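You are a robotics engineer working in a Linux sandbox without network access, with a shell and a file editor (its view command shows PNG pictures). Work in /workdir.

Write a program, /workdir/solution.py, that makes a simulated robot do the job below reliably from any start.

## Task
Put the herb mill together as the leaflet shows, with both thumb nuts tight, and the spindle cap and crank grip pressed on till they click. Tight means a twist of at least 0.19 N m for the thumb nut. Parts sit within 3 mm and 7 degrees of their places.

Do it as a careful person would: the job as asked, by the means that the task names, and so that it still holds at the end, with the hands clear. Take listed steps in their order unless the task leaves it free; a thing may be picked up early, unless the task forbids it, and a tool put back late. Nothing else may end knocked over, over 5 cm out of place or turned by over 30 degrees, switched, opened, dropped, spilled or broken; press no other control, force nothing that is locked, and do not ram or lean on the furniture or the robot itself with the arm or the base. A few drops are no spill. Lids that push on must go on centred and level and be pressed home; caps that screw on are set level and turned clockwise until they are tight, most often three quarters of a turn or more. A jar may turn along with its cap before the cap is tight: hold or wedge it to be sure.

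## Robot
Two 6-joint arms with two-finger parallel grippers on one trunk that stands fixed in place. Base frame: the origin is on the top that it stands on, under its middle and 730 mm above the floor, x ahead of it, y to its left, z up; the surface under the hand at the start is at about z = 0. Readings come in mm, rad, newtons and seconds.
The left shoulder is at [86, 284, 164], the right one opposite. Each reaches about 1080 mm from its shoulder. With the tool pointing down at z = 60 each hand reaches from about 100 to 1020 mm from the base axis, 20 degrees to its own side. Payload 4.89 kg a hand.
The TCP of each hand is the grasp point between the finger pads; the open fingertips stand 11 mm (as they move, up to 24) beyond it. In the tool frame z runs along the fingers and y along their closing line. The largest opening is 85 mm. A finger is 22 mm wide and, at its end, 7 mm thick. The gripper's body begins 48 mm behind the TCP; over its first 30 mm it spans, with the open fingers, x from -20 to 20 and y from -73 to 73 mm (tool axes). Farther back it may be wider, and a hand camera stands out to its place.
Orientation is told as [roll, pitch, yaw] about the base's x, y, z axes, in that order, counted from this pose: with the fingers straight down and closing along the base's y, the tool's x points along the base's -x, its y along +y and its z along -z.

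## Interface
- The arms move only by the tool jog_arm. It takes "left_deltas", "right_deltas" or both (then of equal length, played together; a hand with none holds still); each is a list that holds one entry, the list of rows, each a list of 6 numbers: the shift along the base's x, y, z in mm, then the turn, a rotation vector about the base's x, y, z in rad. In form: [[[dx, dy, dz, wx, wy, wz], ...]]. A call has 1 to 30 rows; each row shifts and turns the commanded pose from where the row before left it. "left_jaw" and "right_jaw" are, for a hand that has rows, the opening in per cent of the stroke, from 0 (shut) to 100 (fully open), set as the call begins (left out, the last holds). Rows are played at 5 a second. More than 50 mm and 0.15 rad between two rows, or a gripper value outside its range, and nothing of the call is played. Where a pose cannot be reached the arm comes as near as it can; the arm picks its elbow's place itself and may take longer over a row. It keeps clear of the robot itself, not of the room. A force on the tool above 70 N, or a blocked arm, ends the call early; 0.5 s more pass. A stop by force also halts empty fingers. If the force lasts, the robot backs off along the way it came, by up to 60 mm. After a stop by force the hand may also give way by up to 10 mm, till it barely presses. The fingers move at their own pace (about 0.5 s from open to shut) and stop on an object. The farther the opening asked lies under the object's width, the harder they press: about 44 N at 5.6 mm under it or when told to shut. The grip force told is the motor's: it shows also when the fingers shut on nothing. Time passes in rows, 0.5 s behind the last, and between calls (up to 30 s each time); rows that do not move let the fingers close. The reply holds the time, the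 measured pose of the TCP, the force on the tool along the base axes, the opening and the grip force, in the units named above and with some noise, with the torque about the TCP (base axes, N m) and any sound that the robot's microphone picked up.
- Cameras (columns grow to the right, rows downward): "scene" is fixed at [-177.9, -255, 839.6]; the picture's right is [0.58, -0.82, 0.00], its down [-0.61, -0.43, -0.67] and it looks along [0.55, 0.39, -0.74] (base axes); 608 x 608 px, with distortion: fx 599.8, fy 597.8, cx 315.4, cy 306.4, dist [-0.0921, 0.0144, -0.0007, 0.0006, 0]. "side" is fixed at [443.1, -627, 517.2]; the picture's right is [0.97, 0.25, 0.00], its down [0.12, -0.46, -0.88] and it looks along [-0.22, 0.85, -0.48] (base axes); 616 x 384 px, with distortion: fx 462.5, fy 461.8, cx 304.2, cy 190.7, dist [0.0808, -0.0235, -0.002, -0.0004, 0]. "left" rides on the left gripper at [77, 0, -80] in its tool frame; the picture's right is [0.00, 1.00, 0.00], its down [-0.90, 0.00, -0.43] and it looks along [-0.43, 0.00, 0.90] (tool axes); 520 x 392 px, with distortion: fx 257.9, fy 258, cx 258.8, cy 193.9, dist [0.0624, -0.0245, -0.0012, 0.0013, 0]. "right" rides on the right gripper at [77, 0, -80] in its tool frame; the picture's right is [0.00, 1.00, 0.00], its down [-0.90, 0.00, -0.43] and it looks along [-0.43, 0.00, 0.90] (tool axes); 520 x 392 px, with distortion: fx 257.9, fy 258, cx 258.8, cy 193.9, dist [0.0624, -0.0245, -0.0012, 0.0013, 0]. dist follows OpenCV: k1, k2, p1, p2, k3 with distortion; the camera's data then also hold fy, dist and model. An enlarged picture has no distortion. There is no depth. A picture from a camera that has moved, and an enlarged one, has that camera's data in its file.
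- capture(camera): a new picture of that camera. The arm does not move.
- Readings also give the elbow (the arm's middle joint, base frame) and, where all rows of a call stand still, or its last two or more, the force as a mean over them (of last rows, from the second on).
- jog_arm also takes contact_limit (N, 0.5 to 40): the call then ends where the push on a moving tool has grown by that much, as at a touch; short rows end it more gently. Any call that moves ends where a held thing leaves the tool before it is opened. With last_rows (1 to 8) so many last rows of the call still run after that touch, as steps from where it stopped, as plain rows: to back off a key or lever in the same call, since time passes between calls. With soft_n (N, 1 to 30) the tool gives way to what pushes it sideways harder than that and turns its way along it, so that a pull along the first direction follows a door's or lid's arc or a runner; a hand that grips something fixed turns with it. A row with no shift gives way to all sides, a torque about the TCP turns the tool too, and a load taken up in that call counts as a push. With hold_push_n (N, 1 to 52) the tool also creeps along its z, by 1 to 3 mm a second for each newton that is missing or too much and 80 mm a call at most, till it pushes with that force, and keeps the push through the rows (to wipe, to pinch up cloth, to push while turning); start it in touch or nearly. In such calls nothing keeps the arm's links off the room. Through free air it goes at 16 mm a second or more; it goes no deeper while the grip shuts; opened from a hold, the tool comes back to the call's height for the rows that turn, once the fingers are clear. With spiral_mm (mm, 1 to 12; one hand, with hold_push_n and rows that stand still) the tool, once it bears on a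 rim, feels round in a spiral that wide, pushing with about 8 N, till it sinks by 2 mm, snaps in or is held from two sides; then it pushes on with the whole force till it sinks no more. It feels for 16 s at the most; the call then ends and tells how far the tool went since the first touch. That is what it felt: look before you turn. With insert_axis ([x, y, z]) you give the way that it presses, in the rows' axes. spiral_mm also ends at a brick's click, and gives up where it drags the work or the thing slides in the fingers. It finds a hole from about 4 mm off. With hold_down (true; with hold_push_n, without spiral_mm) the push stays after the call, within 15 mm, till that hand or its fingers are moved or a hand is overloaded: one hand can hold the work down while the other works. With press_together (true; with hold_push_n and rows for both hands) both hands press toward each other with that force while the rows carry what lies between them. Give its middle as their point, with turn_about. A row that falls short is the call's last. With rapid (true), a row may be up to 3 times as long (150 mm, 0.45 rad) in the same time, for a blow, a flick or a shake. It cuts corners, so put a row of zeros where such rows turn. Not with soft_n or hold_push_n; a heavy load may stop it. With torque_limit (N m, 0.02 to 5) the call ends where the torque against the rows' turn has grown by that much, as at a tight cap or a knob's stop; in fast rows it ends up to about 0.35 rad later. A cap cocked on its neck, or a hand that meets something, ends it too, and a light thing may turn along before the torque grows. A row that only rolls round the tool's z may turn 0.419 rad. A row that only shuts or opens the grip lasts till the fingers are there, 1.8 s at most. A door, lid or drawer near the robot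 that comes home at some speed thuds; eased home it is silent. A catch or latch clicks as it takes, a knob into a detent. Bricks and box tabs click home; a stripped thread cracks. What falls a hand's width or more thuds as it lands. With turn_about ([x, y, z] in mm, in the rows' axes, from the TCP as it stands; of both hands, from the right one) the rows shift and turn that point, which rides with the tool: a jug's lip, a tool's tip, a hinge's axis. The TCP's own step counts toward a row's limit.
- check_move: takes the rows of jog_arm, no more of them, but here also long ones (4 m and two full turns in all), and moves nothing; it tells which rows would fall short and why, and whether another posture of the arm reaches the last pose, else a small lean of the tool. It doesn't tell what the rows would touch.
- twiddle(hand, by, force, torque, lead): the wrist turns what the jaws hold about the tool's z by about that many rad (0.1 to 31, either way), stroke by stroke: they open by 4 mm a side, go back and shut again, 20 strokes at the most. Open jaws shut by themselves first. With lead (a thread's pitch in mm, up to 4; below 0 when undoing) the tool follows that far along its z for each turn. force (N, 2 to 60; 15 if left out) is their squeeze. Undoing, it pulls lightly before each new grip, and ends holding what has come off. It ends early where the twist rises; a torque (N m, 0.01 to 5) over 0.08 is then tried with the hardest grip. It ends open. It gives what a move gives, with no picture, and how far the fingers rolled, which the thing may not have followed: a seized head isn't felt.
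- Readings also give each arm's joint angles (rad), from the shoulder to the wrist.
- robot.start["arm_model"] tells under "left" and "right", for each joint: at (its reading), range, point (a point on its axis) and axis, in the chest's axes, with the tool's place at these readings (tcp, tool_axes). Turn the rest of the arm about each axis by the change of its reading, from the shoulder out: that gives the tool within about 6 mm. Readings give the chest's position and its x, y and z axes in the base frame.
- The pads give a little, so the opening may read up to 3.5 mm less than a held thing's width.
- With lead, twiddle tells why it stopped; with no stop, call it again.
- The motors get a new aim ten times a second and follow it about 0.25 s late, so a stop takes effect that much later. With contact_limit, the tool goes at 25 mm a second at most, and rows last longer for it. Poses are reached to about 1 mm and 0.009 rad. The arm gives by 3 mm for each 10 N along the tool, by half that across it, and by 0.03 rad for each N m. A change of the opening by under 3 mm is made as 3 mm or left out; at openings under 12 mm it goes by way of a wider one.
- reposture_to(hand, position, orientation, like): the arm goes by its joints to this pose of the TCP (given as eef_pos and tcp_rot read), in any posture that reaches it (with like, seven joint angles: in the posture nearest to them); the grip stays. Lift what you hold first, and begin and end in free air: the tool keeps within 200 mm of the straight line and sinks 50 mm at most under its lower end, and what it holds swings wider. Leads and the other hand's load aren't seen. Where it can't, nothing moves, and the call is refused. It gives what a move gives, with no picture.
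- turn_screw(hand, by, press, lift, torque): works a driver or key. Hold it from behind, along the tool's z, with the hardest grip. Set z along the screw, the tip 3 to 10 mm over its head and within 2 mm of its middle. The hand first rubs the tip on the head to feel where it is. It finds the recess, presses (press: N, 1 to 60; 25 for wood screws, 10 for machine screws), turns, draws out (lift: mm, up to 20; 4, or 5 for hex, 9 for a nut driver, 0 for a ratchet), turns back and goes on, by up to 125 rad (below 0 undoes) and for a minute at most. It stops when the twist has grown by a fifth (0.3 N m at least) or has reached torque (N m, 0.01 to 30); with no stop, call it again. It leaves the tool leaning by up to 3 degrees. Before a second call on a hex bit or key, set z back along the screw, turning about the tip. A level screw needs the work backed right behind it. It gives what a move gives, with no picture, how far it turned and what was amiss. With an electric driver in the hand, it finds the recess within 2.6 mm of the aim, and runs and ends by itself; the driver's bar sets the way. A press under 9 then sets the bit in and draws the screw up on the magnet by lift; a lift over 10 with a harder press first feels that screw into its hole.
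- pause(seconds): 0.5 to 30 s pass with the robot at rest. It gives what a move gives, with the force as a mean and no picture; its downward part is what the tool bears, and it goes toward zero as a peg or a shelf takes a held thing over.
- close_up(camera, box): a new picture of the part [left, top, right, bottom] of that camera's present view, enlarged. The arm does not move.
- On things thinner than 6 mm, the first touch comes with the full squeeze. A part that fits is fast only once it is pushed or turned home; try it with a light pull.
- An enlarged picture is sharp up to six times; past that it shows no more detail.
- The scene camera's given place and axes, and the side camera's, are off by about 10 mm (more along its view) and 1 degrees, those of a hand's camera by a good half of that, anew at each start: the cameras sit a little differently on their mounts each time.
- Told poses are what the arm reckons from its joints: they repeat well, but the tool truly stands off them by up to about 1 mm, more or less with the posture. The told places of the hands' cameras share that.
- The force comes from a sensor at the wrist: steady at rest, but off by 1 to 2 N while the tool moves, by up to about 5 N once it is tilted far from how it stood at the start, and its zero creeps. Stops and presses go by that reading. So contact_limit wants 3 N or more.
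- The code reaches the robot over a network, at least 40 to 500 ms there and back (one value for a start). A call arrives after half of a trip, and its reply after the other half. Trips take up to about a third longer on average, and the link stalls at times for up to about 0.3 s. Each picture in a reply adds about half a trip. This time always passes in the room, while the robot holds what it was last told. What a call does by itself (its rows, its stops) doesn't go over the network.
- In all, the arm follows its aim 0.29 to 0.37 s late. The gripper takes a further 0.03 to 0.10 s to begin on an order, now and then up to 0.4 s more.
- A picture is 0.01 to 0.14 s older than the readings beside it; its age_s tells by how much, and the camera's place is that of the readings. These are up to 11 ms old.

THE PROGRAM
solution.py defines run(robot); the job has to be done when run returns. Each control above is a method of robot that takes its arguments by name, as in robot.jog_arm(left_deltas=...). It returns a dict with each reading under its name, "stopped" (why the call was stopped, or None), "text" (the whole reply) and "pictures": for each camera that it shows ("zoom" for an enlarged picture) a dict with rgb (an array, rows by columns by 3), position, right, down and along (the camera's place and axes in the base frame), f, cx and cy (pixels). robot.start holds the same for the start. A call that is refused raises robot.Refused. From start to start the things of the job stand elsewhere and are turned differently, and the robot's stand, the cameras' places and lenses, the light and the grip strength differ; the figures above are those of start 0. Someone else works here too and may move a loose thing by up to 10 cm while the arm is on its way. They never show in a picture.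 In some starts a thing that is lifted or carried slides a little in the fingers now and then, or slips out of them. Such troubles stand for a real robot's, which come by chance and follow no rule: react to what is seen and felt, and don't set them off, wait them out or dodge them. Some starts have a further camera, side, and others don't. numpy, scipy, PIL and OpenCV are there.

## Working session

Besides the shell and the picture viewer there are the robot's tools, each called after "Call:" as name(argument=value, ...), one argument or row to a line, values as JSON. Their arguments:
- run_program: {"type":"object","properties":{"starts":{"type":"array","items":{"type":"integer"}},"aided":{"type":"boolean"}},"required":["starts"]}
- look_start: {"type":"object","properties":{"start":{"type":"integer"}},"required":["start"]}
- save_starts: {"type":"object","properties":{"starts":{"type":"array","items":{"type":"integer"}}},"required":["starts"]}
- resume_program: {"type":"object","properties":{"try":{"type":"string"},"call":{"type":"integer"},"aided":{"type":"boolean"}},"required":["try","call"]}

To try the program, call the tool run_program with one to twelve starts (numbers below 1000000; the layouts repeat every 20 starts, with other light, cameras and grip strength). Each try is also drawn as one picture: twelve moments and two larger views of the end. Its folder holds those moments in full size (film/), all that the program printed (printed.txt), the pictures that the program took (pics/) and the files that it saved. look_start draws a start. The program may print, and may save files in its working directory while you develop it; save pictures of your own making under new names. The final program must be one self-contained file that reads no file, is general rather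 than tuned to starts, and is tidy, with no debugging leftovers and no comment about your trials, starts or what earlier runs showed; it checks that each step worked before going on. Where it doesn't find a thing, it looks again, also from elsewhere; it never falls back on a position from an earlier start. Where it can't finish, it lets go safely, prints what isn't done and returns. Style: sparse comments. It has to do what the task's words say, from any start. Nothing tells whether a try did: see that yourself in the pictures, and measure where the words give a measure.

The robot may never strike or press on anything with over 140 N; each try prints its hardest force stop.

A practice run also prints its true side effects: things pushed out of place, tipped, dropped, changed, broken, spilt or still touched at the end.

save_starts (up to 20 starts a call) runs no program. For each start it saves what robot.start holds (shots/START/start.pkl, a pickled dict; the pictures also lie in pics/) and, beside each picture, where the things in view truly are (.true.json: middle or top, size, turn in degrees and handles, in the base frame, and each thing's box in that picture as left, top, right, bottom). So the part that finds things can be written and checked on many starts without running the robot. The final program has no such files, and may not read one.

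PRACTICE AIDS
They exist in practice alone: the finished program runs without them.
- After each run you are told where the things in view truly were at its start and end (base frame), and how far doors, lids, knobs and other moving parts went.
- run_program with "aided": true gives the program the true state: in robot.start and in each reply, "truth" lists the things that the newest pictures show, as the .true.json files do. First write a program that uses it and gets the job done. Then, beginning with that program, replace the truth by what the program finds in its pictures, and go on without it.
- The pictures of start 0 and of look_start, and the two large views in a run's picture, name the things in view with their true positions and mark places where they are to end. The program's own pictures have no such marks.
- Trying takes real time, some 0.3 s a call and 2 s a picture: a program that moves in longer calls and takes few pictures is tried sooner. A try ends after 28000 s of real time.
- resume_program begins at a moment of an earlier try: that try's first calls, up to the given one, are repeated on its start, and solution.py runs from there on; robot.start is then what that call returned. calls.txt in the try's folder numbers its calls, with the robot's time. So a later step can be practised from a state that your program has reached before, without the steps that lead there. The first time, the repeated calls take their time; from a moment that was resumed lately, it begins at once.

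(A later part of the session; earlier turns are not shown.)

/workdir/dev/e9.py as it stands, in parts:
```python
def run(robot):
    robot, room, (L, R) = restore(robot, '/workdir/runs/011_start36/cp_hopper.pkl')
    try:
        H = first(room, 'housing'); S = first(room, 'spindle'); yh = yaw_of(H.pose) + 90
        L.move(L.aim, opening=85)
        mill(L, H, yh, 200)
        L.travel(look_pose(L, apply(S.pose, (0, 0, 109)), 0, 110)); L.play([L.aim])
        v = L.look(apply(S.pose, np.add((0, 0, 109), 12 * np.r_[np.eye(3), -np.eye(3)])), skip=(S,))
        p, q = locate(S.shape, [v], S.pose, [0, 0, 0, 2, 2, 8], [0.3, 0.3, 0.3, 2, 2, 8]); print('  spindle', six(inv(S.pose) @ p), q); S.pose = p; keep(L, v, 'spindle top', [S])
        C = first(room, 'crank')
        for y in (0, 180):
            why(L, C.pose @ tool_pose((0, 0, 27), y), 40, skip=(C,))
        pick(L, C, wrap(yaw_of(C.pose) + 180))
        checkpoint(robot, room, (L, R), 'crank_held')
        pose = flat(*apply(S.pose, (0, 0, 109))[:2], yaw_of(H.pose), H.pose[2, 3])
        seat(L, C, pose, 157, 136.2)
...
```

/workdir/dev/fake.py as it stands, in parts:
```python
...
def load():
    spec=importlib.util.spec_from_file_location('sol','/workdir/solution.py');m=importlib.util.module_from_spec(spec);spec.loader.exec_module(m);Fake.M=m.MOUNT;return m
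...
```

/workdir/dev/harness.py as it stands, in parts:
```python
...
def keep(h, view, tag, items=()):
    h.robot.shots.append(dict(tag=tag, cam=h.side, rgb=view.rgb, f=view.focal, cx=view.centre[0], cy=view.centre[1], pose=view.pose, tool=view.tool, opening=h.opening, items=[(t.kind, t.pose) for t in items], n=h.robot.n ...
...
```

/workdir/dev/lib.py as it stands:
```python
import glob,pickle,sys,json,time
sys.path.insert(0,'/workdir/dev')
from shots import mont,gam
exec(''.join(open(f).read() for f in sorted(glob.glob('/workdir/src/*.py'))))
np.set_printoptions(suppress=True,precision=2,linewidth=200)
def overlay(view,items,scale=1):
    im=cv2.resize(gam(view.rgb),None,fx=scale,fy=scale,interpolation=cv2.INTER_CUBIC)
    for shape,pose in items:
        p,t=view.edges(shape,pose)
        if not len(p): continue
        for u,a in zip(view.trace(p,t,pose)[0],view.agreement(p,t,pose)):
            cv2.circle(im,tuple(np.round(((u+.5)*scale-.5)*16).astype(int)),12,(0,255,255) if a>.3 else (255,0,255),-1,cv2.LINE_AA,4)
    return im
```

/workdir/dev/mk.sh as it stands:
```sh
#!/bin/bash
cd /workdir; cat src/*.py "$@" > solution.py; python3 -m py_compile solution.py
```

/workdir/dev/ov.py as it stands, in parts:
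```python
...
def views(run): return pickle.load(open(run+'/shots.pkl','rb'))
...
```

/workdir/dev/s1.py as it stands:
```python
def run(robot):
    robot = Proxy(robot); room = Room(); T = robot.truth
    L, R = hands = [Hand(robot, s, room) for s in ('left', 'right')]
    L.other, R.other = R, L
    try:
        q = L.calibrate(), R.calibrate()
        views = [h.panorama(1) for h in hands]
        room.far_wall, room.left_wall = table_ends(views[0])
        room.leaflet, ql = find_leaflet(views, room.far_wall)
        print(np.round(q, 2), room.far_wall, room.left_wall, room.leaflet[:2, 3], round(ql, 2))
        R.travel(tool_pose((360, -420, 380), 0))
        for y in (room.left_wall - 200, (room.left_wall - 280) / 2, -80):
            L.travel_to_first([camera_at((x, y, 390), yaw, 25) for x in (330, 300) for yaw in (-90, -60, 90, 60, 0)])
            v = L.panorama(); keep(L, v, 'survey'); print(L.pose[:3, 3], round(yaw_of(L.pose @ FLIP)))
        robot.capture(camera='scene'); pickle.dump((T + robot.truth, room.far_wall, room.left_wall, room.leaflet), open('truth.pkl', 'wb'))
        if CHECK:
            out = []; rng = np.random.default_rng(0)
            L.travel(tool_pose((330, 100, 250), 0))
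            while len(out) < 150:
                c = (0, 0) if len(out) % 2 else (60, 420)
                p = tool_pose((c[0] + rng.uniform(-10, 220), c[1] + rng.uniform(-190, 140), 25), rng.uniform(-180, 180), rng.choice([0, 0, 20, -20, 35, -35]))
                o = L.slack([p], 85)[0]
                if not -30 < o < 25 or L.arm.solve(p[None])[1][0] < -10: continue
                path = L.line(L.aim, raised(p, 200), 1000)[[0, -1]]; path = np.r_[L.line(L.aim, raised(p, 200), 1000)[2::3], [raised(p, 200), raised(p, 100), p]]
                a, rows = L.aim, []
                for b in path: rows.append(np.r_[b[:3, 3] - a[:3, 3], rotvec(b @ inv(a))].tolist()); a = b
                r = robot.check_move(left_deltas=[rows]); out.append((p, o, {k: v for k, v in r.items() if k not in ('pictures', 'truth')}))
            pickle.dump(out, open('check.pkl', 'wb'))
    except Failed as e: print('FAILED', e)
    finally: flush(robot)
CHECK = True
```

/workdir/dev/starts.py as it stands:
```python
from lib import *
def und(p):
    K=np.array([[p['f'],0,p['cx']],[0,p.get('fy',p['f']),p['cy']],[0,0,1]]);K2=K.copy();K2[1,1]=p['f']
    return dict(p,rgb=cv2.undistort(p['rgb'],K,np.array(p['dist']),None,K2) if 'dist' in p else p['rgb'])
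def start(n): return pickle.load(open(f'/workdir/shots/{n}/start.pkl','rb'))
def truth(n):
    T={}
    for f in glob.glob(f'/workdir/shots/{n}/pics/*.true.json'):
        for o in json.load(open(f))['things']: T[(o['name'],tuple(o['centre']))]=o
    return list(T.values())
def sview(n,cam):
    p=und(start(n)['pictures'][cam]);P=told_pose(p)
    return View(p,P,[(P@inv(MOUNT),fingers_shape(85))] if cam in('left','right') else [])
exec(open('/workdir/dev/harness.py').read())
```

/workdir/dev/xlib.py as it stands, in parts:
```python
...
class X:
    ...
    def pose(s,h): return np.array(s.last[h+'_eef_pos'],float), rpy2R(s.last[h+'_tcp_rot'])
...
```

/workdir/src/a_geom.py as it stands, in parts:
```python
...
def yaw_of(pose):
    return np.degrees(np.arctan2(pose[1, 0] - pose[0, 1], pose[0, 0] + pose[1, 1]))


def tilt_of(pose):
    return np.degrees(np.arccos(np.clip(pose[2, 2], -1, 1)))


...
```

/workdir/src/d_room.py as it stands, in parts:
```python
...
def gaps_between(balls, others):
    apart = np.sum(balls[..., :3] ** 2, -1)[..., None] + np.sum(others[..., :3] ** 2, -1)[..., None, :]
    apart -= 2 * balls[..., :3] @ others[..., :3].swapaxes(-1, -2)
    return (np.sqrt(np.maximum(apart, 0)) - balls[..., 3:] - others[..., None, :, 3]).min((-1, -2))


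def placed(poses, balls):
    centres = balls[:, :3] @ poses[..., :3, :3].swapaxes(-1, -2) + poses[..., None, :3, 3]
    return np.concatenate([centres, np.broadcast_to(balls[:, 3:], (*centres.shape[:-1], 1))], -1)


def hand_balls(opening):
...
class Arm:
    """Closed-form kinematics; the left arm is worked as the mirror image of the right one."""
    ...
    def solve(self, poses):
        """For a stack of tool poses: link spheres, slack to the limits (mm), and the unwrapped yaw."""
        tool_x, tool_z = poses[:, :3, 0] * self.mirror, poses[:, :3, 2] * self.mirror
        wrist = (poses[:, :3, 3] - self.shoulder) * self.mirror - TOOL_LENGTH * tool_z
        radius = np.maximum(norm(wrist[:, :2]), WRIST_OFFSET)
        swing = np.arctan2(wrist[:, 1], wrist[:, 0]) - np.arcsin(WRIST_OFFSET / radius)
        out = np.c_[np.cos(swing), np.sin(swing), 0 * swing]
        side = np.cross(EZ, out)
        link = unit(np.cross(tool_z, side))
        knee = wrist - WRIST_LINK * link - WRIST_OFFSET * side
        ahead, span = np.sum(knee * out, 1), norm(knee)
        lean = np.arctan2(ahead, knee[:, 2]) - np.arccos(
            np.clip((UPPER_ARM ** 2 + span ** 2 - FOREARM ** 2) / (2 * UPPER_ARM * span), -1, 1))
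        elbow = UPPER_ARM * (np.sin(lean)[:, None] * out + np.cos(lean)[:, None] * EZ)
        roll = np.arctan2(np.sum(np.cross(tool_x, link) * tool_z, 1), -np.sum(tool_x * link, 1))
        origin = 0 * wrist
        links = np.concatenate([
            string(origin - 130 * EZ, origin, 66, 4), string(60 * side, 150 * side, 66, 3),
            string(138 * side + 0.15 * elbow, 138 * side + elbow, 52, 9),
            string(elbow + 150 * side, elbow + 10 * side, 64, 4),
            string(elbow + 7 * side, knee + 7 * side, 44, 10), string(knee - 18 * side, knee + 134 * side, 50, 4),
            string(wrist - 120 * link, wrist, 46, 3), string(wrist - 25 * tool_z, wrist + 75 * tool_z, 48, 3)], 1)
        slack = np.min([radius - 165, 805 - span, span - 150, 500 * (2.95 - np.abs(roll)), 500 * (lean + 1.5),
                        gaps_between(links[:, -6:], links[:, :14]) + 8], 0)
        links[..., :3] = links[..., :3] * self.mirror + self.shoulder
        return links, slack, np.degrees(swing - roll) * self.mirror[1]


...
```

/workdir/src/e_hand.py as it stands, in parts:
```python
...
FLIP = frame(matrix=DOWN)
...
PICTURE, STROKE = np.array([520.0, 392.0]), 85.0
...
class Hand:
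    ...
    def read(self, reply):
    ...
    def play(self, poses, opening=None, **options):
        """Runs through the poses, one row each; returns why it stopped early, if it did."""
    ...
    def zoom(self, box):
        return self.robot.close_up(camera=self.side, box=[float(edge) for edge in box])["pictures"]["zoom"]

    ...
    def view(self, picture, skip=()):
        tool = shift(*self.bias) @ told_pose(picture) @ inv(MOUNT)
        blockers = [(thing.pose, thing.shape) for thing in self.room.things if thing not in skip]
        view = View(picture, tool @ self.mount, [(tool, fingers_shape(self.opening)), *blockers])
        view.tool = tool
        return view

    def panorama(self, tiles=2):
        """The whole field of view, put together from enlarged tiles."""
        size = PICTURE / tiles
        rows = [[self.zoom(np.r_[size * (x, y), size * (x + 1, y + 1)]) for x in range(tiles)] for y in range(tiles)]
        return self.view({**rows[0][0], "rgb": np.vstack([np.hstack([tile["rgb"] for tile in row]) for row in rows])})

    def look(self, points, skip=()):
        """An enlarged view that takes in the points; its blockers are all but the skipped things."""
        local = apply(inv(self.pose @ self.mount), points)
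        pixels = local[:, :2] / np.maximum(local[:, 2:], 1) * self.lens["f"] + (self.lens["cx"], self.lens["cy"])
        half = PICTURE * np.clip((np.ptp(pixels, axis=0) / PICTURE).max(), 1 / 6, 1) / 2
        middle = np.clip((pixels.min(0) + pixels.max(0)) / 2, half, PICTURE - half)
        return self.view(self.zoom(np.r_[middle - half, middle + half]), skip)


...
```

View /workdir/v/m.png

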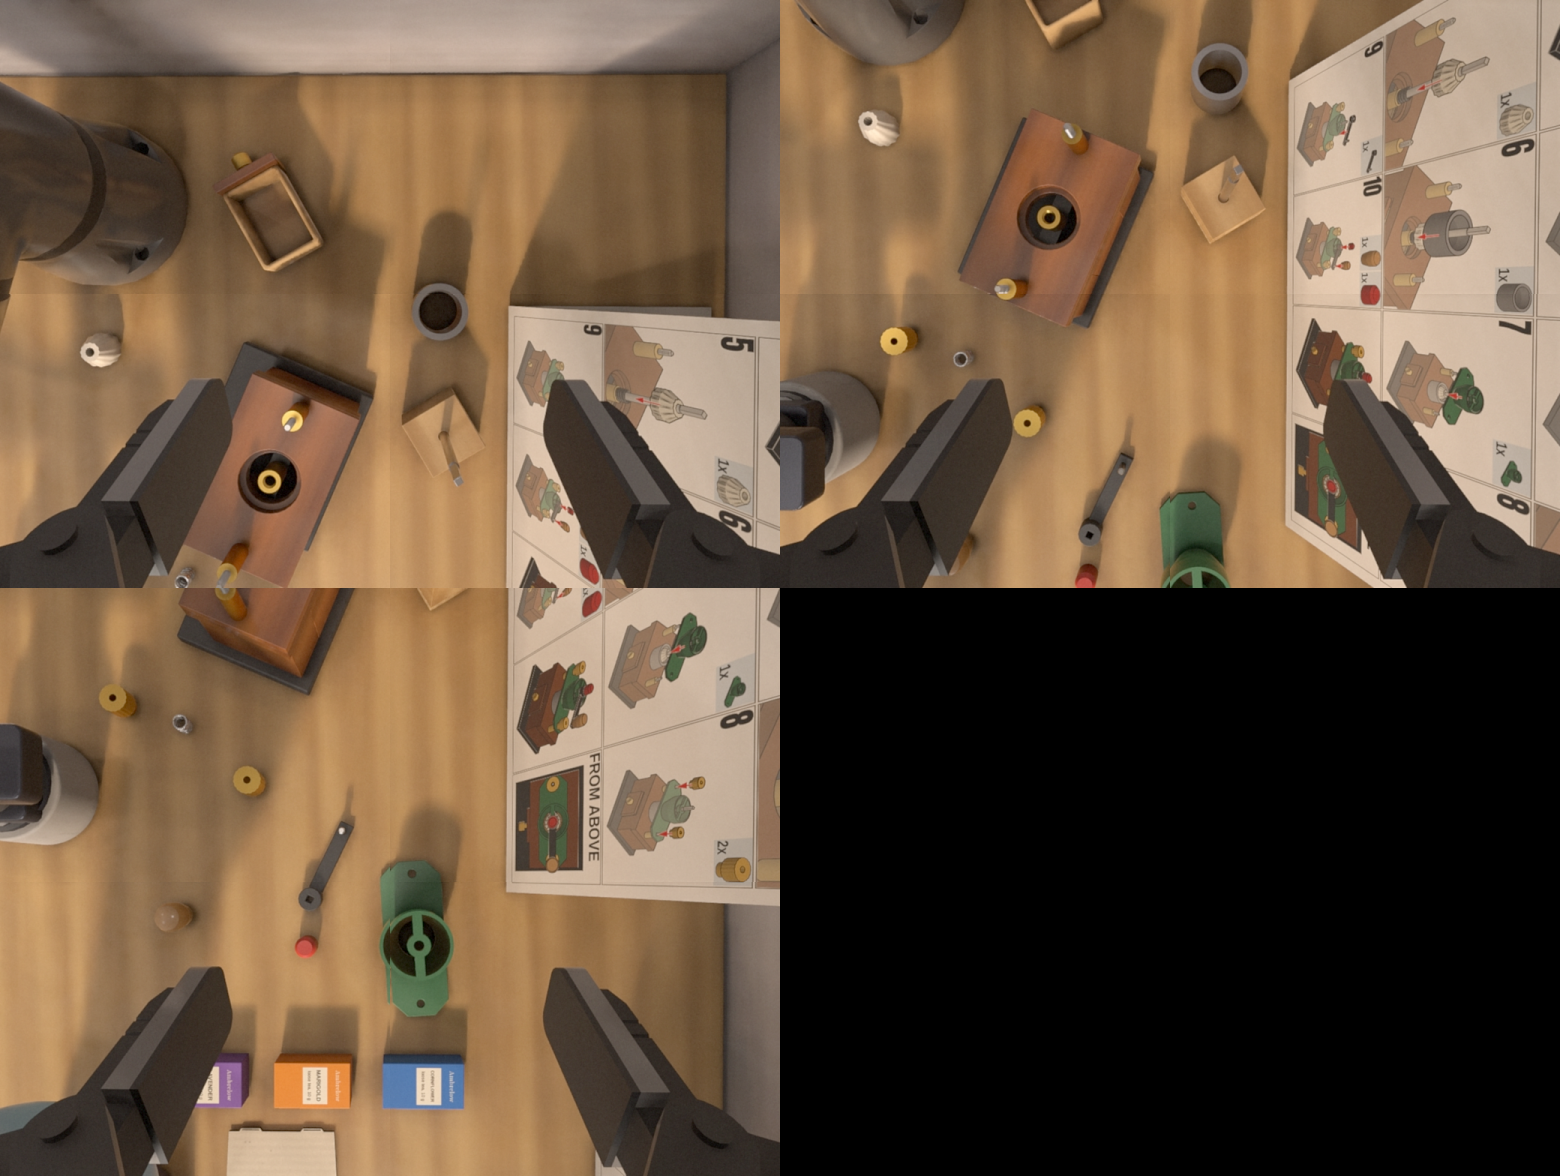

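```bash
cd /workdir && ls runs/014_start3/pics | head -30; python3 - <<'E'
import sys;sys.path.insert(0,'/workdir/dev')
from starts import *
for f in sorted(glob.glob('runs/014_start3/pics/*.json'))[-9:]:
    d=json.load(open(f)); print(f[-22:],{k:(np.round(v,3).tolist() if k!='model' else v) for k,v in d.items() if k in('f','cx','cy','position','age_s','fx')})
out=pickle.load(open('runs/014_start3/check.pkl','rb'))
arm=Arm((60,420,164))
for p,o,r in sorted(out,key=lambda x:-x[1]):
    if 'every' not in r['text'] and o>-8:
        links,lim,_=arm.solve(p[None]);h=placed(p[None],hand_balls(85))
        print(round(o),p[:2,3].round(),round(yaw_of(p@FLIP)),round(tilt_of(p@FLIP)),'lim',lim.round(),'self',gaps_between(h,links[:,:30]).round(),gaps_between(links[:,-6:],links[:,:14]).round(),r['text'][27:200])
E
```

```text
000_left.json
000_left.png
000_right.json
000_right.png
000_scene.json
000_scene.png
000_side.json
000_side.png
002_zoom.json
002_zoom.png
004_zoom.json
004_zoom.png
005_zoom.json
005_zoom.png
006_zoom.json
006_zoom.png
010_zoom.json
010_zoom.png
011_zoom.json
011_zoom.png
012_zoom.json
012_zoom.png
013_zoom.json
013_zoom.png
016_zoom.json
016_zoom.png
017_zoom.json
017_zoom.png
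018_zoom.json
018_zoom.png
rt3/pics/016_zoom.json {'position': [330.9, 130.3, 390.2], 'f': 529.8, 'cx': 516.0, 'cy': 386.8, 'age_s': 0.03}
rt3/pics/017_zoom.json {'position': [330.9, 130.3, 390.2], 'f': 529.8, 'cx': 1.2, 'cy': 386.8, 'age_s': 0.029}
rt3/pics/018_zoom.json {'position': [330.9, 130.3, 390.2], 'f': 528.3, 'cx': 515.4, 'cy': -4.4, 'age_s': 0.039}
rt3/pics/019_zoom.json {'position': [330.9, 130.3, 390.2], 'f': 528.3, 'cx': 1.9, 'cy': -4.4, 'age_s': 0.049}
rt3/pics/022_zoom.json {'position': [330.9, -80.2, 389.8], 'f': 529.8, 'cx': 516.0, 'cy': 386.8, 'age_s': 0.021}
rt3/pics/023_zoom.json {'position': [330.8, -80.2, 389.8], 'f': 529.8, 'cx': 1.2, 'cy': 386.8, 'age_s': 0.031}
rt3/pics/024_zoom.json {'position': [330.8, -80.2, 389.8], 'f': 528.3, 'cx': 515.4, 'cy': -4.4, 'age_s': 0.031}
rt3/pics/025_zoom.json {'position': [330.8, -80.2, 389.9], 'f': 528.3, 'cx': 1.9, 'cy': -4.4, 'age_s': 0.03}
t3/pics/026_scene.json {'position': [470.3, -533.3, 642.5], 'f': 695.6, 'cx': 315.4, 'cy': 306.4, 'age_s': 0.018}
13 [  71. -135.] 27 0 lim [253.] self [108.] [245.]  row 3, 4 (row 3: the arm would meet the other arm; short by 83.0 mm and 0.0 rad; another posture of the arm reaches the last pose)
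13 [123. 290.] 137 35 lim [35.] self [45.] [70.]  row 9, 10 (row 9: the arm would meet the robot's body; short by 66.0 mm and 0.0 rad; another posture of the arm reaches the last pose)
7 [158. 240.] -164 20 lim [7.] self [29.] [33.]  row 9, 10 (row 9: the arm would meet the robot's body; short by 56.0 mm and 0.0 rad; another posture of the arm reaches the last pose)
6 [ 151. -154.] -162 0 lim [264.] self [111.] [256.]  row 9, 10 (row 9: the arm would meet the other arm; short by 51.0 mm and 0.0 rad; another posture of the arm reaches the last pose)
3 [159. 301.] -52 20 lim [4.] self [8.] [29.]  row 5, 6 (row 5: the arm would meet the robot's body; short by 14.0 mm and 0.0 rad; another posture of the arm reaches the last pose)
2 [143. 242.] -13 20 lim [24.] self [7.] [49.]  row 4 (row 4: the arm would meet the robot's body; short by 59.0 mm and 0.0 rad; no clear posture reaches the last pose from here; it does with the tool turned by [0.052, 0
2 [136. 300.] -33 35 lim [44.] self [7.] [68.]  row 5, 6 (row 5: the arm would meet the robot's body; short by 76.0 mm and 0.0 rad; another posture of the arm reaches the last pose)
2 [183. 294.] 9 35 lim [51.] self [7.] [74.]  row 5 (row 5: the arm would meet the robot's body; short by 39.0 mm and 0.0 rad; no clear posture reaches the last pose from here; it does with the tool turned by [-0.035, 
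1 [241. 316.] -125 20 lim [1.] self [28.] [28.]  row 8, 9 (row 8: the arm would meet the robot's body; short by 78.0 mm and 0.0 rad; no clear posture reaches the last pose from here; it does with the tool turned by [0.14,
1 [127. 343.] 117 35 lim [4.] self [23.] [31.]  row 8, 9 (row 8: the arm would meet the robot's body; short by 98.0 mm and 0.0 rad; no clear posture reaches the last pose from here; it does with the tool turned by [0.192
0 [243. 261.] 66 35 lim [5.] self [30.] [32.]  row 6, 7 (row 6: the arm would meet the robot's body; short by 86.0 mm and 0.0 rad; another posture of the arm reaches the last pose)
0 [267. 284.] 127 0 lim [-0.] self [92.] [21.]  row 8 (row 8: the arm would meet the robot's body; short by 5.0 mm and 0.0 rad; no clear posture reaches the last pose from here; it does with the tool turned by [-0.035, -
0 [183. 319.] -61 20 lim [-0.] self [29.] [25.]  row 5, 6 (row 5: the arm would meet the robot's body; short by 5.0 mm and 0.0 rad; no clear posture reaches the last pose from here; it does with the tool turned by [-0.122
0 [235. 270.] -135 35 lim [44.] self [56.] [68.]  row 9, 10 (row 9: the arm would meet the robot's body; short by 42.0 mm and 0.0 rad; another posture of the arm reaches the last pose)
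-1 [250. 263.] -166 0 lim [-1.] self [78.] [20.]  row 10 (row 10: the arm would meet the robot's body; short by 6.0 mm and 0.0 rad; no clear posture reaches the last pose from here; it does with the tool turned by [0.262, 
-3 [195.  48.] -53 35 lim [-3.] self [114.] [20.]  row 7 (row 7: the arm would meet the robot's body; short by 36.0 mm and 0.0 rad; another posture of the arm reaches the last pose)
-4 [260. 281.] -86 0 lim [-4.] self [75.] [18.]  row 6 (row 6: the arm would meet the robot's body; short by 9.0 mm and 0.0 rad; no clear posture reaches the last pose from here; it does with the tool turned by [-0.017, 0
-4 [279. 284.] 49 35 lim [-4.] self [64.] [15.]  row 6 (row 6: the arm would meet the robot's body; short by 5.0 mm and 0.0 rad; no clear posture reaches the last pose from here; it does with the tool turned by [-0.14, -0
-4 [ 32. 102.] 143 35 lim [-5.] self [74.] [15.]  row 13 (row 13: the arm would meet the robot's body; short by 27.0 mm and 0.0 rad; no clear posture reaches the last pose from here; it does with the tool turned by [-0.157
-5 [39. 68.] -153 20 lim [62.] self [134.] [78.]  row 10 (row 10: the arm would meet the robot's body; short by 31.0 mm and 0.0 rad; another posture of the arm reaches the last pose)
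-5 [ 86. 287.] 124 35 lim [39.] self [36.] [64.]  row 8, 9 (row 8: the arm would meet the robot's body; short by 86.0 mm and 0.0 rad; another posture of the arm reaches the last pose)
-6 [179. 325.] -31 20 lim [3.] self [-1.] [29.]  row 4, 5 (row 4: the arm would meet the robot's body; short by 69.0 mm and 0.0 rad; another posture of the arm reaches the last pose)
-6 [215. 235.] 93 0 lim [-6.] self [75.] [16.]  row 7 (row 7: the arm would meet the robot's body; short by 12.0 mm and 0.0 rad; no clear posture reaches the last pose from here; it does with the tool turned by [0.017, -
-7 [268. 300.] -150 0 lim [-7.] self [73.] [16.]  row 9 (row 9: the arm would meet the robot's body; short by 12.0 mm and 0.0 rad; no clear posture reaches the last pose from here; it does with the tool turned by [0.227, 0
-7 [265. 295.] 100 0 lim [-7.] self [71.] [15.]  row 7 (row 7: the arm would meet the robot's body; short by 14.0 mm and 0.0 rad; no clear posture reaches the last pose from here; it does with the tool turned by [0.052, -
-7 [199. 432.] -153 20 lim [-7.] self [7.] [21.]  row 11, 12 (row 11: the arm would meet the robot's body; short by 100.0 mm and 0.017 rad; no clear posture reaches the last pose from here; it does with the tool turned by 
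-8 [118. 282.] -26 35 lim [42.] self [-3.] [67.]  row 4, 5 (row 4: the arm would meet the robot's body; short by 76.0 mm and 0.0 rad; no clear posture reaches the last pose from here; it does with the tool turned by [0.122
```

```bash
cd /workdir && python3 - <<'E'
s=open('src/e_hand.py').read()
a=s.index('    def panorama');b=s.index('    def look(')
s=s[:a]+'''    def panorama(self):
        """The whole field of view in four enlarged, overlapping views."""
        return [self.view(self.zoom(np.r_[PICTURE * (x, y), PICTURE * (x + 0.54, y + 0.54)]))
                for x in (0, 0.46) for y in (0, 0.46)]

'''+s[b:]
open('src/e_hand.py','w').write(s)
s=open('src/d_room.py').read()
s=s.replace("links[:, :14]) + 8]","links[:, :14])]")
open('src/d_room.py','w').write(s)
s=open('dev/s1.py').read()
s=s.replace("h.panorama(1)","h.view(h.zoom((0, 0, 520, 392)))").replace("(360, -420, 380)","(500, -450, 340)")
s=s.replace("v = L.panorama(); keep(L, v, 'survey'); print(L.pose[:3, 3], round(yaw_of(L.pose @ FLIP)))","L.play([L.aim])\n            for v in L.panorama(): keep(L, v, 'survey')")
s=s.replace("CHECK = True","CHECK = False")
open('dev/s1.py','w').write(s)
E
dev/mk.sh dev/harness.py dev/s1.py
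```

```text
(no output)
```

Call:
run_program(
  starts=[0,1,4,9,13,15,16,18],
  aided=true,
)

```text
start 0: the program ran to its end; ended at 23 s after 26 calls; force stops 0; side effects: none; picture: runs/015_start0/film.png
truly, at the start (base frame, mm): mill housing middle [415.0, 122.0, 52.0], turned 97.0 degrees; catch drawer middle [384.0, 435.0, 19.0], turned -140.0 degrees; spindle middle [361.0, 318.0, 59.0], turned -70.0 degrees; burr spring middle [189.0, 124.0, 6.0], turned -82.0 degrees; cone burr middle [192.0, 310.0, 10.0], turned -35.0 degrees; ring burr middle [286.0, 198.0, 15.0], turned -81.0 degrees; hopper middle [459.0, -94.0, 21.0], turned -87.0 degrees; crank middle [254.0, -58.0, 10.0], turned -81.0 degrees; thumb nut middle [222.0, 39.0, 11.0], turned -29.0 degrees; thumb nut middle [327.0, -8.0, 11.0], turned 119.0 degrees; spindle cap middle [184.0, -60.0, 8.0], turned 179.0 degrees; crank grip middle [243.0, -139.0, 16.0], turned 57.0 degrees; leaflet middle [613.0, 169.0, 133.0], turned -91.0 degrees; spindle stand middle [361.0, 318.0, 15.0], turned -70.0 degrees; cornflower tea packet middle [460.0, -222.0, 10.0], turned -90.0 degrees; marigold tea packet middle [360.0, -222.0, 10.0], turned -90.0 degrees
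truly, at the end (base frame, mm): mill housing middle [415.0, 122.0, 52.0], turned 97.0 degrees; catch drawer middle [384.0, 435.0, 19.0], turned -140.0 degrees; spindle middle [361.0, 318.0, 59.0], turned -70.0 degrees; burr spring middle [189.0, 124.0, 6.0], turned -82.0 degrees; cone burr middle [192.0, 310.0, 10.0], turned -35.0 degrees; ring burr middle [286.0, 198.0, 15.0], turned -81.0 degrees; hopper middle [459.0, -94.0, 21.0], turned -87.0 degrees; crank middle [254.0, -58.0, 10.0], turned -81.0 degrees; thumb nut middle [222.0, 39.0, 11.0], turned -29.0 degrees; thumb nut middle [327.0, -8.0, 11.0], turned 119.0 degrees; spindle cap middle [184.0, -60.0, 8.0], turned 179.0 degrees; crank grip middle [243.0, -139.0, 16.0], turned 57.0 degrees; leaflet middle [681.0, -490.0, 148.0], turned -90.0 degrees; marigold tea packet middle [360.0, -222.0, 10.0], turned -90.0 degrees; lavender tea packet middle [260.0, -222.0, 10.0], turned -90.0 degrees; cornflower tea packet middle [460.0, -222.0, 10.0], turned -90.0 degrees
truly, parts that move: cream mailer lid turns from 90 (shut) to 0 (open) degrees: -0 at the start, -0 to -0 on the way, -0 at the end; cream mailer left lid wing turns from 90 (shut) to 0 (open) degrees: 0 at the start, 0 to 0 on the way, 0 at the end
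[0.91 0.96] 744.0 594.0 [516.54 170.69] 0.77

start 1: the program ran to its end; ended at 25 s after 26 calls; force stops 0; side effects: none; picture: runs/015_start1/film.png
truly, at the start (base frame, mm): mill housing middle [403.0, 105.0, 52.0], turned -153.0 degrees; catch drawer middle [363.0, 389.0, 19.0], turned -97.0 degrees; spindle middle [427.0, 273.0, 59.0], turned -111.0 degrees; burr spring middle [199.0, 95.0, 6.0], turned 28.0 degrees; cone burr middle [484.0, 371.0, 10.0], turned 135.0 degrees; ring burr middle [148.0, 287.0, 15.0], turned -17.0 degrees; hopper middle [342.0, -85.0, 21.0], turned 145.0 degrees; crank middle [189.0, 19.0, 10.0], turned 101.0 degrees; thumb nut middle [361.0, -190.0, 11.0], turned 9.0 degrees; thumb nut middle [133.0, 15.0, 11.0], turned 131.0 degrees; spindle cap middle [483.0, -103.0, 8.0], turned 54.0 degrees; crank grip middle [566.0, -166.0, 16.0], turned -122.0 degrees; cornflower tea packet middle [460.0, -272.0, 10.0], turned -90.0 degrees; leaflet middle [625.0, 81.0, 133.0], turned -92.0 degrees; spindle stand middle [427.0, 273.0, 15.0], turned -111.0 degrees; marigold tea packet middle [360.0, -272.0, 10.0], turned -90.0 degrees
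truly, at the end (base frame, mm): mill housing middle [403.0, 105.0, 52.0], turned -153.0 degrees; catch drawer middle [363.0, 389.0, 19.0], turned -97.0 degrees; spindle middle [427.0, 273.0, 59.0], turned -111.0 degrees; burr spring middle [199.0, 95.0, 6.0], turned 28.0 degrees; cone burr middle [484.0, 371.0, 10.0], turned 135.0 degrees; ring burr middle [148.0, 287.0, 15.0], turned -17.0 degrees; hopper middle [342.0, -85.0, 21.0], turned 145.0 degrees; crank middle [189.0, 19.0, 10.0], turned 101.0 degrees; thumb nut middle [361.0, -190.0, 11.0], turned 9.0 degrees; thumb nut middle [133.0, 15.0, 11.0], turned 131.0 degrees; spindle cap middle [483.0, -103.0, 8.0], turned 54.0 degrees; crank grip middle [566.0, -166.0, 16.0], turned -122.0 degrees; leaflet middle [680.0, -540.0, 148.0], turned -90.0 degrees; marigold tea packet middle [360.0, -272.0, 10.0], turned -90.0 degrees; lavender tea packet middle [260.0, -272.0, 10.0], turned -90.0 degrees; cream mailer left lid wing middle [497.0, -437.0, 2.0], turned to 0.0 degrees (shut 90.0, open 0.0)
truly, parts that move: cream mailer left lid wing turns from 90 (shut) to 0 (open) degrees: 0 at the start, 0 to 0 on the way, 0 at the end; cream mailer lid turns from 90 (shut) to 0 (open) degrees: -0 at the start, -0 to -0 on the way, -0 at the end
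[0.92 0.96] 746.0 544.0 [527.54  85.09] 0.75

start 4: the program ran to its end; ended at 34 s after 26 calls; force stops 0; side effects: none; picture: runs/015_start4/film.png
truly, at the start (base frame, mm): mill housing middle [370.0, 254.0, 52.0], turned 90.0 degrees; catch drawer middle [194.0, 344.0, 19.0], turned 171.0 degrees; spindle middle [376.0, 433.0, 59.0], turned -110.0 degrees; burr spring middle [275.0, 370.0, 6.0], turned -177.0 degrees; cone burr middle [199.0, 536.0, 10.0], turned -130.0 degrees; ring burr middle [452.0, 550.0, 15.0], turned -79.0 degrees; hopper middle [370.0, -7.0, 21.0], turned -96.0 degrees; crank middle [31.0, 114.0, 10.0], turned 31.0 degrees; thumb nut middle [235.0, 217.0, 11.0], turned 178.0 degrees; thumb nut middle [480.0, 14.0, 11.0], turned -175.0 degrees; spindle cap middle [320.0, 138.0, 8.0], turned -114.0 degrees; crank grip middle [76.0, 192.0, 16.0], turned -105.0 degrees; cornflower tea packet middle [410.0, -122.0, 10.0], turned -90.0 degrees; spindle stand middle [376.0, 433.0, 15.0], turned -110.0 degrees; leaflet middle [577.0, 288.0, 133.0], turned -88.0 degrees; marigold tea packet middle [310.0, -122.0, 10.0], turned -90.0 degrees
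truly, at the end (base frame, mm): mill housing middle [370.0, 254.0, 52.0], turned 90.0 degrees; catch drawer middle [194.0, 344.0, 19.0], turned 171.0 degrees; spindle middle [376.0, 433.0, 59.0], turned -110.0 degrees; burr spring middle [275.0, 370.0, 6.0], turned -177.0 degrees; cone burr middle [199.0, 536.0, 10.0], turned -130.0 degrees; ring burr middle [452.0, 550.0, 15.0], turned -79.0 degrees; hopper middle [370.0, -7.0, 21.0], turned -96.0 degrees; crank middle [31.0, 114.0, 10.0], turned 31.0 degrees; thumb nut middle [235.0, 217.0, 11.0], turned 178.0 degrees; thumb nut middle [480.0, 14.0, 11.0], turned -175.0 degrees; spindle cap middle [320.0, 138.0, 8.0], turned -114.0 degrees; crank grip middle [76.0, 192.0, 16.0], turned -105.0 degrees; leaflet middle [630.0, -390.0, 148.0], turned -90.0 degrees; marigold tea packet middle [310.0, -122.0, 10.0], turned -90.0 degrees; cornflower tea packet middle [410.0, -122.0, 10.0], turned -90.0 degrees; lavender tea packet middle [210.0, -122.0, 10.0], turned -90.0 degrees
truly, parts that move: cream mailer tuck flap turns from 90 (shut) to 0 (open) degrees: -0 at the start, -0 to -0 on the way, -0 at the end; cream mailer lid turns from 90 (shut) to 0 (open) degrees: -0 at the start, -0 to -0 on the way, -0 at the end
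[0.96 0.95] 692.0 694.0 [478.9  283.83] 0.84

start 9: the program ran to its end; ended at 22 s after 26 calls; force stops 0; side effects: none; picture: runs/015_start9/film.png
truly, at the start (base frame, mm): mill housing middle [413.0, 74.0, 52.0], turned 157.0 degrees; catch drawer middle [212.0, 394.0, 19.0], turned -45.0 degrees; spindle middle [359.0, 292.0, 59.0], turned -125.0 degrees; burr spring middle [180.0, 221.0, 6.0], turned 178.0 degrees; cone burr middle [251.0, 191.0, 10.0], turned -168.0 degrees; ring burr middle [500.0, 427.0, 15.0], turned -87.0 degrees; hopper middle [567.0, -183.0, 21.0], turned -14.0 degrees; crank middle [154.0, -155.0, 10.0], turned -160.0 degrees; thumb nut middle [371.0, -121.0, 11.0], turned 66.0 degrees; thumb nut middle [295.0, -196.0, 11.0], turned 13.0 degrees; spindle cap middle [380.0, -60.0, 8.0], turned -149.0 degrees; crank grip middle [238.0, 59.0, 16.0], turned -17.0 degrees; leaflet middle [633.0, 120.0, 133.0], turned -90.0 degrees; cornflower tea packet middle [460.0, -272.0, 10.0], turned -90.0 degrees; spindle stand middle [359.0, 292.0, 15.0], turned -125.0 degrees; leaflet middle [680.0, -540.0, 148.0], turned -90.0 degrees
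truly, at the end (base frame, mm): mill housing middle [413.0, 74.0, 52.0], turned 157.0 degrees; catch drawer middle [212.0, 394.0, 19.0], turned -45.0 degrees; spindle middle [359.0, 292.0, 59.0], turned -125.0 degrees; cone burr middle [251.0, 191.0, 10.0], turned -168.0 degrees; ring burr middle [500.0, 427.0, 15.0], turned -87.0 degrees; hopper middle [567.0, -183.0, 21.0], turned -14.0 degrees; crank middle [154.0, -155.0, 10.0], turned -160.0 degrees; thumb nut middle [371.0, -121.0, 11.0], turned 66.0 degrees; thumb nut middle [295.0, -196.0, 11.0], turned 13.0 degrees; spindle cap middle [380.0, -60.0, 8.0], turned -149.0 degrees; crank grip middle [238.0, 59.0, 16.0], turned -17.0 degrees; leaflet middle [680.0, -540.0, 148.0], turned -90.0 degrees; marigold tea packet middle [360.0, -272.0, 10.0], turned -90.0 degrees; lavender tea packet middle [260.0, -272.0, 10.0], turned -90.0 degrees; cream mailer left lid wing middle [497.0, -437.0, 2.0], turned to 0.0 degrees (shut 90.0, open 0.0); cornflower tea packet middle [460.0, -272.0, 10.0], turned -90.0 degrees
truly, parts that move: cream mailer left lid wing turns from 90 (shut) to 0 (open) degrees: 0 at the start, 0 to 0 on the way, 0 at the end; cream mailer lid turns from 90 (shut) to 0 (open) degrees: -0 at the start, -0 to -0 on the way, -0 at the end
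[0.88 0.94] 744.0 542.0 [537.21 121.47] 0.79

start 13: the program ran to its end; ended at 25 s after 26 calls; force stops 0; side effects: none; picture: runs/015_start13/film.png
truly, at the start (base frame, mm): mill housing middle [142.0, 128.0, 52.0], turned 167.0 degrees; catch drawer middle [186.0, 268.0, 19.0], turned 94.0 degrees; spindle middle [381.0, 314.0, 59.0], turned -71.0 degrees; burr spring middle [318.0, -26.0, 6.0], turned 132.0 degrees; cone burr middle [285.0, 457.0, 10.0], turned -45.0 degrees; ring burr middle [212.0, 425.0, 15.0], turned 138.0 degrees; hopper middle [478.0, -152.0, 21.0], turned -92.0 degrees; crank middle [407.0, 77.0, 10.0], turned -135.0 degrees; thumb nut middle [385.0, -138.0, 11.0], turned 74.0 degrees; thumb nut middle [404.0, -12.0, 11.0], turned -16.0 degrees; spindle cap middle [233.0, -172.0, 8.0], turned 3.0 degrees; crank grip middle [458.0, -27.0, 16.0], turned -130.0 degrees; leaflet middle [631.0, 109.0, 133.0], turned -90.0 degrees; spindle stand middle [381.0, 314.0, 15.0], turned -71.0 degrees; cornflower tea packet middle [460.0, -272.0, 10.0], turned -90.0 degrees; marigold tea packet middle [360.0, -272.0, 10.0], turned -90.0 degrees
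truly, at the end (base frame, mm): mill housing middle [142.0, 128.0, 52.0], turned 167.0 degrees; catch drawer middle [186.0, 268.0, 19.0], turned 94.0 degrees; spindle middle [381.0, 314.0, 59.0], turned -71.0 degrees; burr spring middle [318.0, -26.0, 6.0], turned 132.0 degrees; cone burr middle [285.0, 457.0, 10.0], turned -45.0 degrees; ring burr middle [212.0, 425.0, 15.0], turned 138.0 degrees; hopper middle [478.0, -152.0, 21.0], turned -92.0 degrees; crank middle [407.0, 77.0, 10.0], turned -135.0 degrees; thumb nut middle [385.0, -138.0, 11.0], turned 74.0 degrees; thumb nut middle [404.0, -12.0, 11.0], turned -16.0 degrees; spindle cap middle [233.0, -172.0, 8.0], turned 3.0 degrees; crank grip middle [458.0, -27.0, 16.0], turned -130.0 degrees; leaflet middle [681.0, -540.0, 148.0], turned -90.0 degrees; marigold tea packet middle [360.0, -272.0, 10.0], turned -90.0 degrees; lavender tea packet middle [260.0, -272.0, 10.0], turned -90.0 degrees; cream mailer left lid wing middle [497.0, -437.0, 2.0], turned to 0.0 degrees (shut 90.0, open 0.0)
truly, parts that move: cream mailer left lid wing turns from 90 (shut) to 0 (open) degrees: 0 at the start, 0 to 0 on the way, 0 at the end; cream mailer lid turns from 90 (shut) to 0 (open) degrees: -0 at the start, -0 to -0 on the way, -0 at the end; cream mailer left back ear turns from 90 (shut) to 0 (open) degrees: 0 at the start, 0 to 0 on the way, 0 at the end
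[0.94 0.89] 744.0 544.0 [534.62 109.03] 0.81

start 15: the program ran to its end; ended at 34 s after 26 calls; force stops 0; side effects: none; picture: runs/015_start15/film.png
truly, at the start (base frame, mm): mill housing middle [389.0, 19.0, 52.0], turned -175.0 degrees; catch drawer middle [334.0, 326.0, 19.0], turned -166.0 degrees; spindle middle [533.0, 251.0, 59.0], turned -75.0 degrees; burr spring middle [361.0, 128.0, 6.0], turned 55.0 degrees; cone burr middle [640.0, 316.0, 10.0], turned 171.0 degrees; ring burr middle [216.0, 267.0, 15.0], turned -130.0 degrees; hopper middle [439.0, -155.0, 21.0], turned -70.0 degrees; crank middle [172.0, -21.0, 10.0], turned 58.0 degrees; thumb nut middle [96.0, -122.0, 11.0], turned 123.0 degrees; thumb nut middle [239.0, -14.0, 11.0], turned -57.0 degrees; spindle cap middle [246.0, 87.0, 8.0], turned 105.0 degrees; crank grip middle [178.0, -166.0, 16.0], turned -17.0 degrees; spindle stand middle [533.0, 251.0, 15.0], turned -75.0 degrees; cornflower tea packet middle [460.0, -272.0, 10.0], turned -90.0 degrees; leaflet middle [632.0, -36.0, 133.0], turned -91.0 degrees; marigold tea packet middle [360.0, -272.0, 10.0], turned -90.0 degrees
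truly, at the end (base frame, mm): mill housing middle [389.0, 19.0, 52.0], turned -175.0 degrees; catch drawer middle [334.0, 326.0, 19.0], turned -166.0 degrees; spindle middle [533.0, 251.0, 59.0], turned -75.0 degrees; burr spring middle [361.0, 128.0, 6.0], turned 55.0 degrees; cone burr middle [640.0, 316.0, 10.0], turned 171.0 degrees; ring burr middle [216.0, 267.0, 15.0], turned -130.0 degrees; hopper middle [439.0, -155.0, 21.0], turned -70.0 degrees; crank middle [172.0, -21.0, 10.0], turned 58.0 degrees; thumb nut middle [96.0, -122.0, 11.0], turned 123.0 degrees; thumb nut middle [239.0, -14.0, 11.0], turned -57.0 degrees; spindle cap middle [246.0, 87.0, 8.0], turned 105.0 degrees; crank grip middle [178.0, -166.0, 16.0], turned -17.0 degrees; leaflet middle [680.0, -540.0, 148.0], turned -90.0 degrees; marigold tea packet middle [360.0, -272.0, 10.0], turned -90.0 degrees; lavender tea packet middle [260.0, -272.0, 10.0], turned -90.0 degrees; cream mailer left lid wing middle [497.0, -437.0, 2.0], turned to 0.0 degrees (shut 90.0, open 0.0)
truly, parts that move: cream mailer left lid wing turns from 90 (shut) to 0 (open) degrees: 0 at the start, 0 to 0 on the way, 0 at the end; cream mailer lid turns from 90 (shut) to 0 (open) degrees: -0 at the start, -0 to -0 on the way, -0 at the end; cream mailer left back ear turns from 90 (shut) to 0 (open) degrees: 0 at the start, 0 to 0 on the way, 0 at the end
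[0.97 0.94] 748.0 544.0 [535.66 -34.81] 0.78

start 16: the program ran to its end; ended at 30 s after 26 calls; force stops 0; side effects: none; picture: runs/015_start16/film.png
truly, at the start (base frame, mm): mill housing middle [386.0, 161.0, 52.0], turned -90.0 degrees; catch drawer middle [236.0, 187.0, 19.0], turned -138.0 degrees; spindle middle [410.0, 289.0, 59.0], turned -77.0 degrees; burr spring middle [178.0, 45.0, 6.0], turned -15.0 degrees; cone burr middle [376.0, 381.0, 10.0], turned -162.0 degrees; ring burr middle [304.0, 379.0, 15.0], turned -53.0 degrees; hopper middle [379.0, 10.0, 21.0], turned -19.0 degrees; crank middle [100.0, 61.0, 10.0], turned 118.0 degrees; thumb nut middle [153.0, -22.0, 11.0], turned -44.0 degrees; thumb nut middle [209.0, -25.0, 11.0], turned 112.0 degrees; spindle cap middle [168.0, -133.0, 8.0], turned 12.0 degrees; crank grip middle [395.0, -117.0, 16.0], turned 121.0 degrees; leaflet middle [625.0, 50.0, 133.0], turned -89.0 degrees; spindle stand middle [410.0, 289.0, 15.0], turned -77.0 degrees; cornflower tea packet middle [460.0, -222.0, 10.0], turned -90.0 degrees; marigold tea packet middle [360.0, -222.0, 10.0], turned -90.0 degrees
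truly, at the end (base frame, mm): mill housing middle [386.0, 161.0, 52.0], turned -90.0 degrees; catch drawer middle [236.0, 187.0, 19.0], turned -138.0 degrees; spindle middle [410.0, 289.0, 59.0], turned -77.0 degrees; burr spring middle [178.0, 45.0, 6.0], turned -15.0 degrees; cone burr middle [376.0, 381.0, 10.0], turned -162.0 degrees; ring burr middle [304.0, 379.0, 15.0], turned -53.0 degrees; hopper middle [379.0, 10.0, 21.0], turned -19.0 degrees; crank middle [100.0, 61.0, 10.0], turned 118.0 degrees; thumb nut middle [153.0, -22.0, 11.0], turned -44.0 degrees; thumb nut middle [209.0, -25.0, 11.0], turned 112.0 degrees; spindle cap middle [168.0, -133.0, 8.0], turned 12.0 degrees; crank grip middle [395.0, -117.0, 16.0], turned 121.0 degrees; leaflet middle [680.0, -490.0, 148.0], turned -90.0 degrees; marigold tea packet middle [360.0, -222.0, 10.0], turned -90.0 degrees; lavender tea packet middle [260.0, -222.0, 10.0], turned -90.0 degrees; cornflower tea packet middle [460.0, -222.0, 10.0], turned -90.0 degrees
truly, parts that move: cream mailer lid turns from 90 (shut) to 0 (open) degrees: -0 at the start, -0 to -0 on the way, -0 at the end; cream mailer left lid wing turns from 90 (shut) to 0 (open) degrees: 0 at the start, 0 to 0 on the way, 0 at the end
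[0.89 0.93] 746.0 592.0 [528.39  47.3 ] 0.78

start 18: the program ran to its end; ended at 25 s after 26 calls; force stops 0; side effects: none; picture: runs/015_start18/film.png
truly, at the start (base frame, mm): mill housing middle [191.0, 237.0, 52.0], turned 20.0 degrees; catch drawer middle [280.0, 432.0, 19.0], turned -89.0 degrees; spindle middle [416.0, 350.0, 59.0], turned -74.0 degrees; burr spring middle [452.0, 523.0, 6.0], turned -65.0 degrees; cone burr middle [310.0, 562.0, 10.0], turned 158.0 degrees; ring burr middle [369.0, 226.0, 15.0], turned 108.0 degrees; hopper middle [156.0, 21.0, 21.0], turned -31.0 degrees; crank middle [310.0, 70.0, 10.0], turned -140.0 degrees; thumb nut middle [413.0, 14.0, 11.0], turned -95.0 degrees; thumb nut middle [179.0, 117.0, 11.0], turned -177.0 degrees; spindle cap middle [439.0, 189.0, 8.0], turned 113.0 degrees; crank grip middle [408.0, 62.0, 16.0], turned -34.0 degrees; leaflet middle [633.0, 201.0, 133.0], turned -91.0 degrees; cornflower tea packet middle [460.0, -172.0, 10.0], turned -90.0 degrees; marigold tea packet middle [360.0, -172.0, 10.0], turned -90.0 degrees; spindle stand middle [416.0, 350.0, 15.0], turned -74.0 degrees
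truly, at the end (base frame, mm): mill housing middle [191.0, 237.0, 52.0], turned 20.0 degrees; catch drawer middle [280.0, 432.0, 19.0], turned -89.0 degrees; spindle middle [416.0, 350.0, 59.0], turned -74.0 degrees; burr spring middle [452.0, 523.0, 6.0], turned -65.0 degrees; cone burr middle [310.0, 562.0, 10.0], turned 158.0 degrees; ring burr middle [369.0, 226.0, 15.0], turned 108.0 degrees; hopper middle [156.0, 21.0, 21.0], turned -31.0 degrees; crank middle [310.0, 70.0, 10.0], turned -140.0 degrees; thumb nut middle [413.0, 14.0, 11.0], turned -95.0 degrees; thumb nut middle [179.0, 117.0, 11.0], turned -177.0 degrees; spindle cap middle [439.0, 189.0, 8.0], turned 113.0 degrees; crank grip middle [408.0, 62.0, 16.0], turned -34.0 degrees; marigold tea packet middle [360.0, -172.0, 10.0], turned -90.0 degrees; leaflet middle [680.0, -440.0, 148.0], turned -90.0 degrees; lavender tea packet middle [260.0, -172.0, 10.0], turned -90.0 degrees; cornflower tea packet middle [460.0, -172.0, 10.0], turned -90.0 degrees
truly, parts that move: cream mailer lid turns from 90 (shut) to 0 (open) degrees: -0 at the start, -0 to -0 on the way, -0 at the end; cream mailer tuck flap turns from 90 (shut) to 0 (open) degrees: -0 at the start, -0 to -0 on the way, -0 at the end
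[0.93 0.93] 744.0 644.0 [536.54 201.49] 0.77
```

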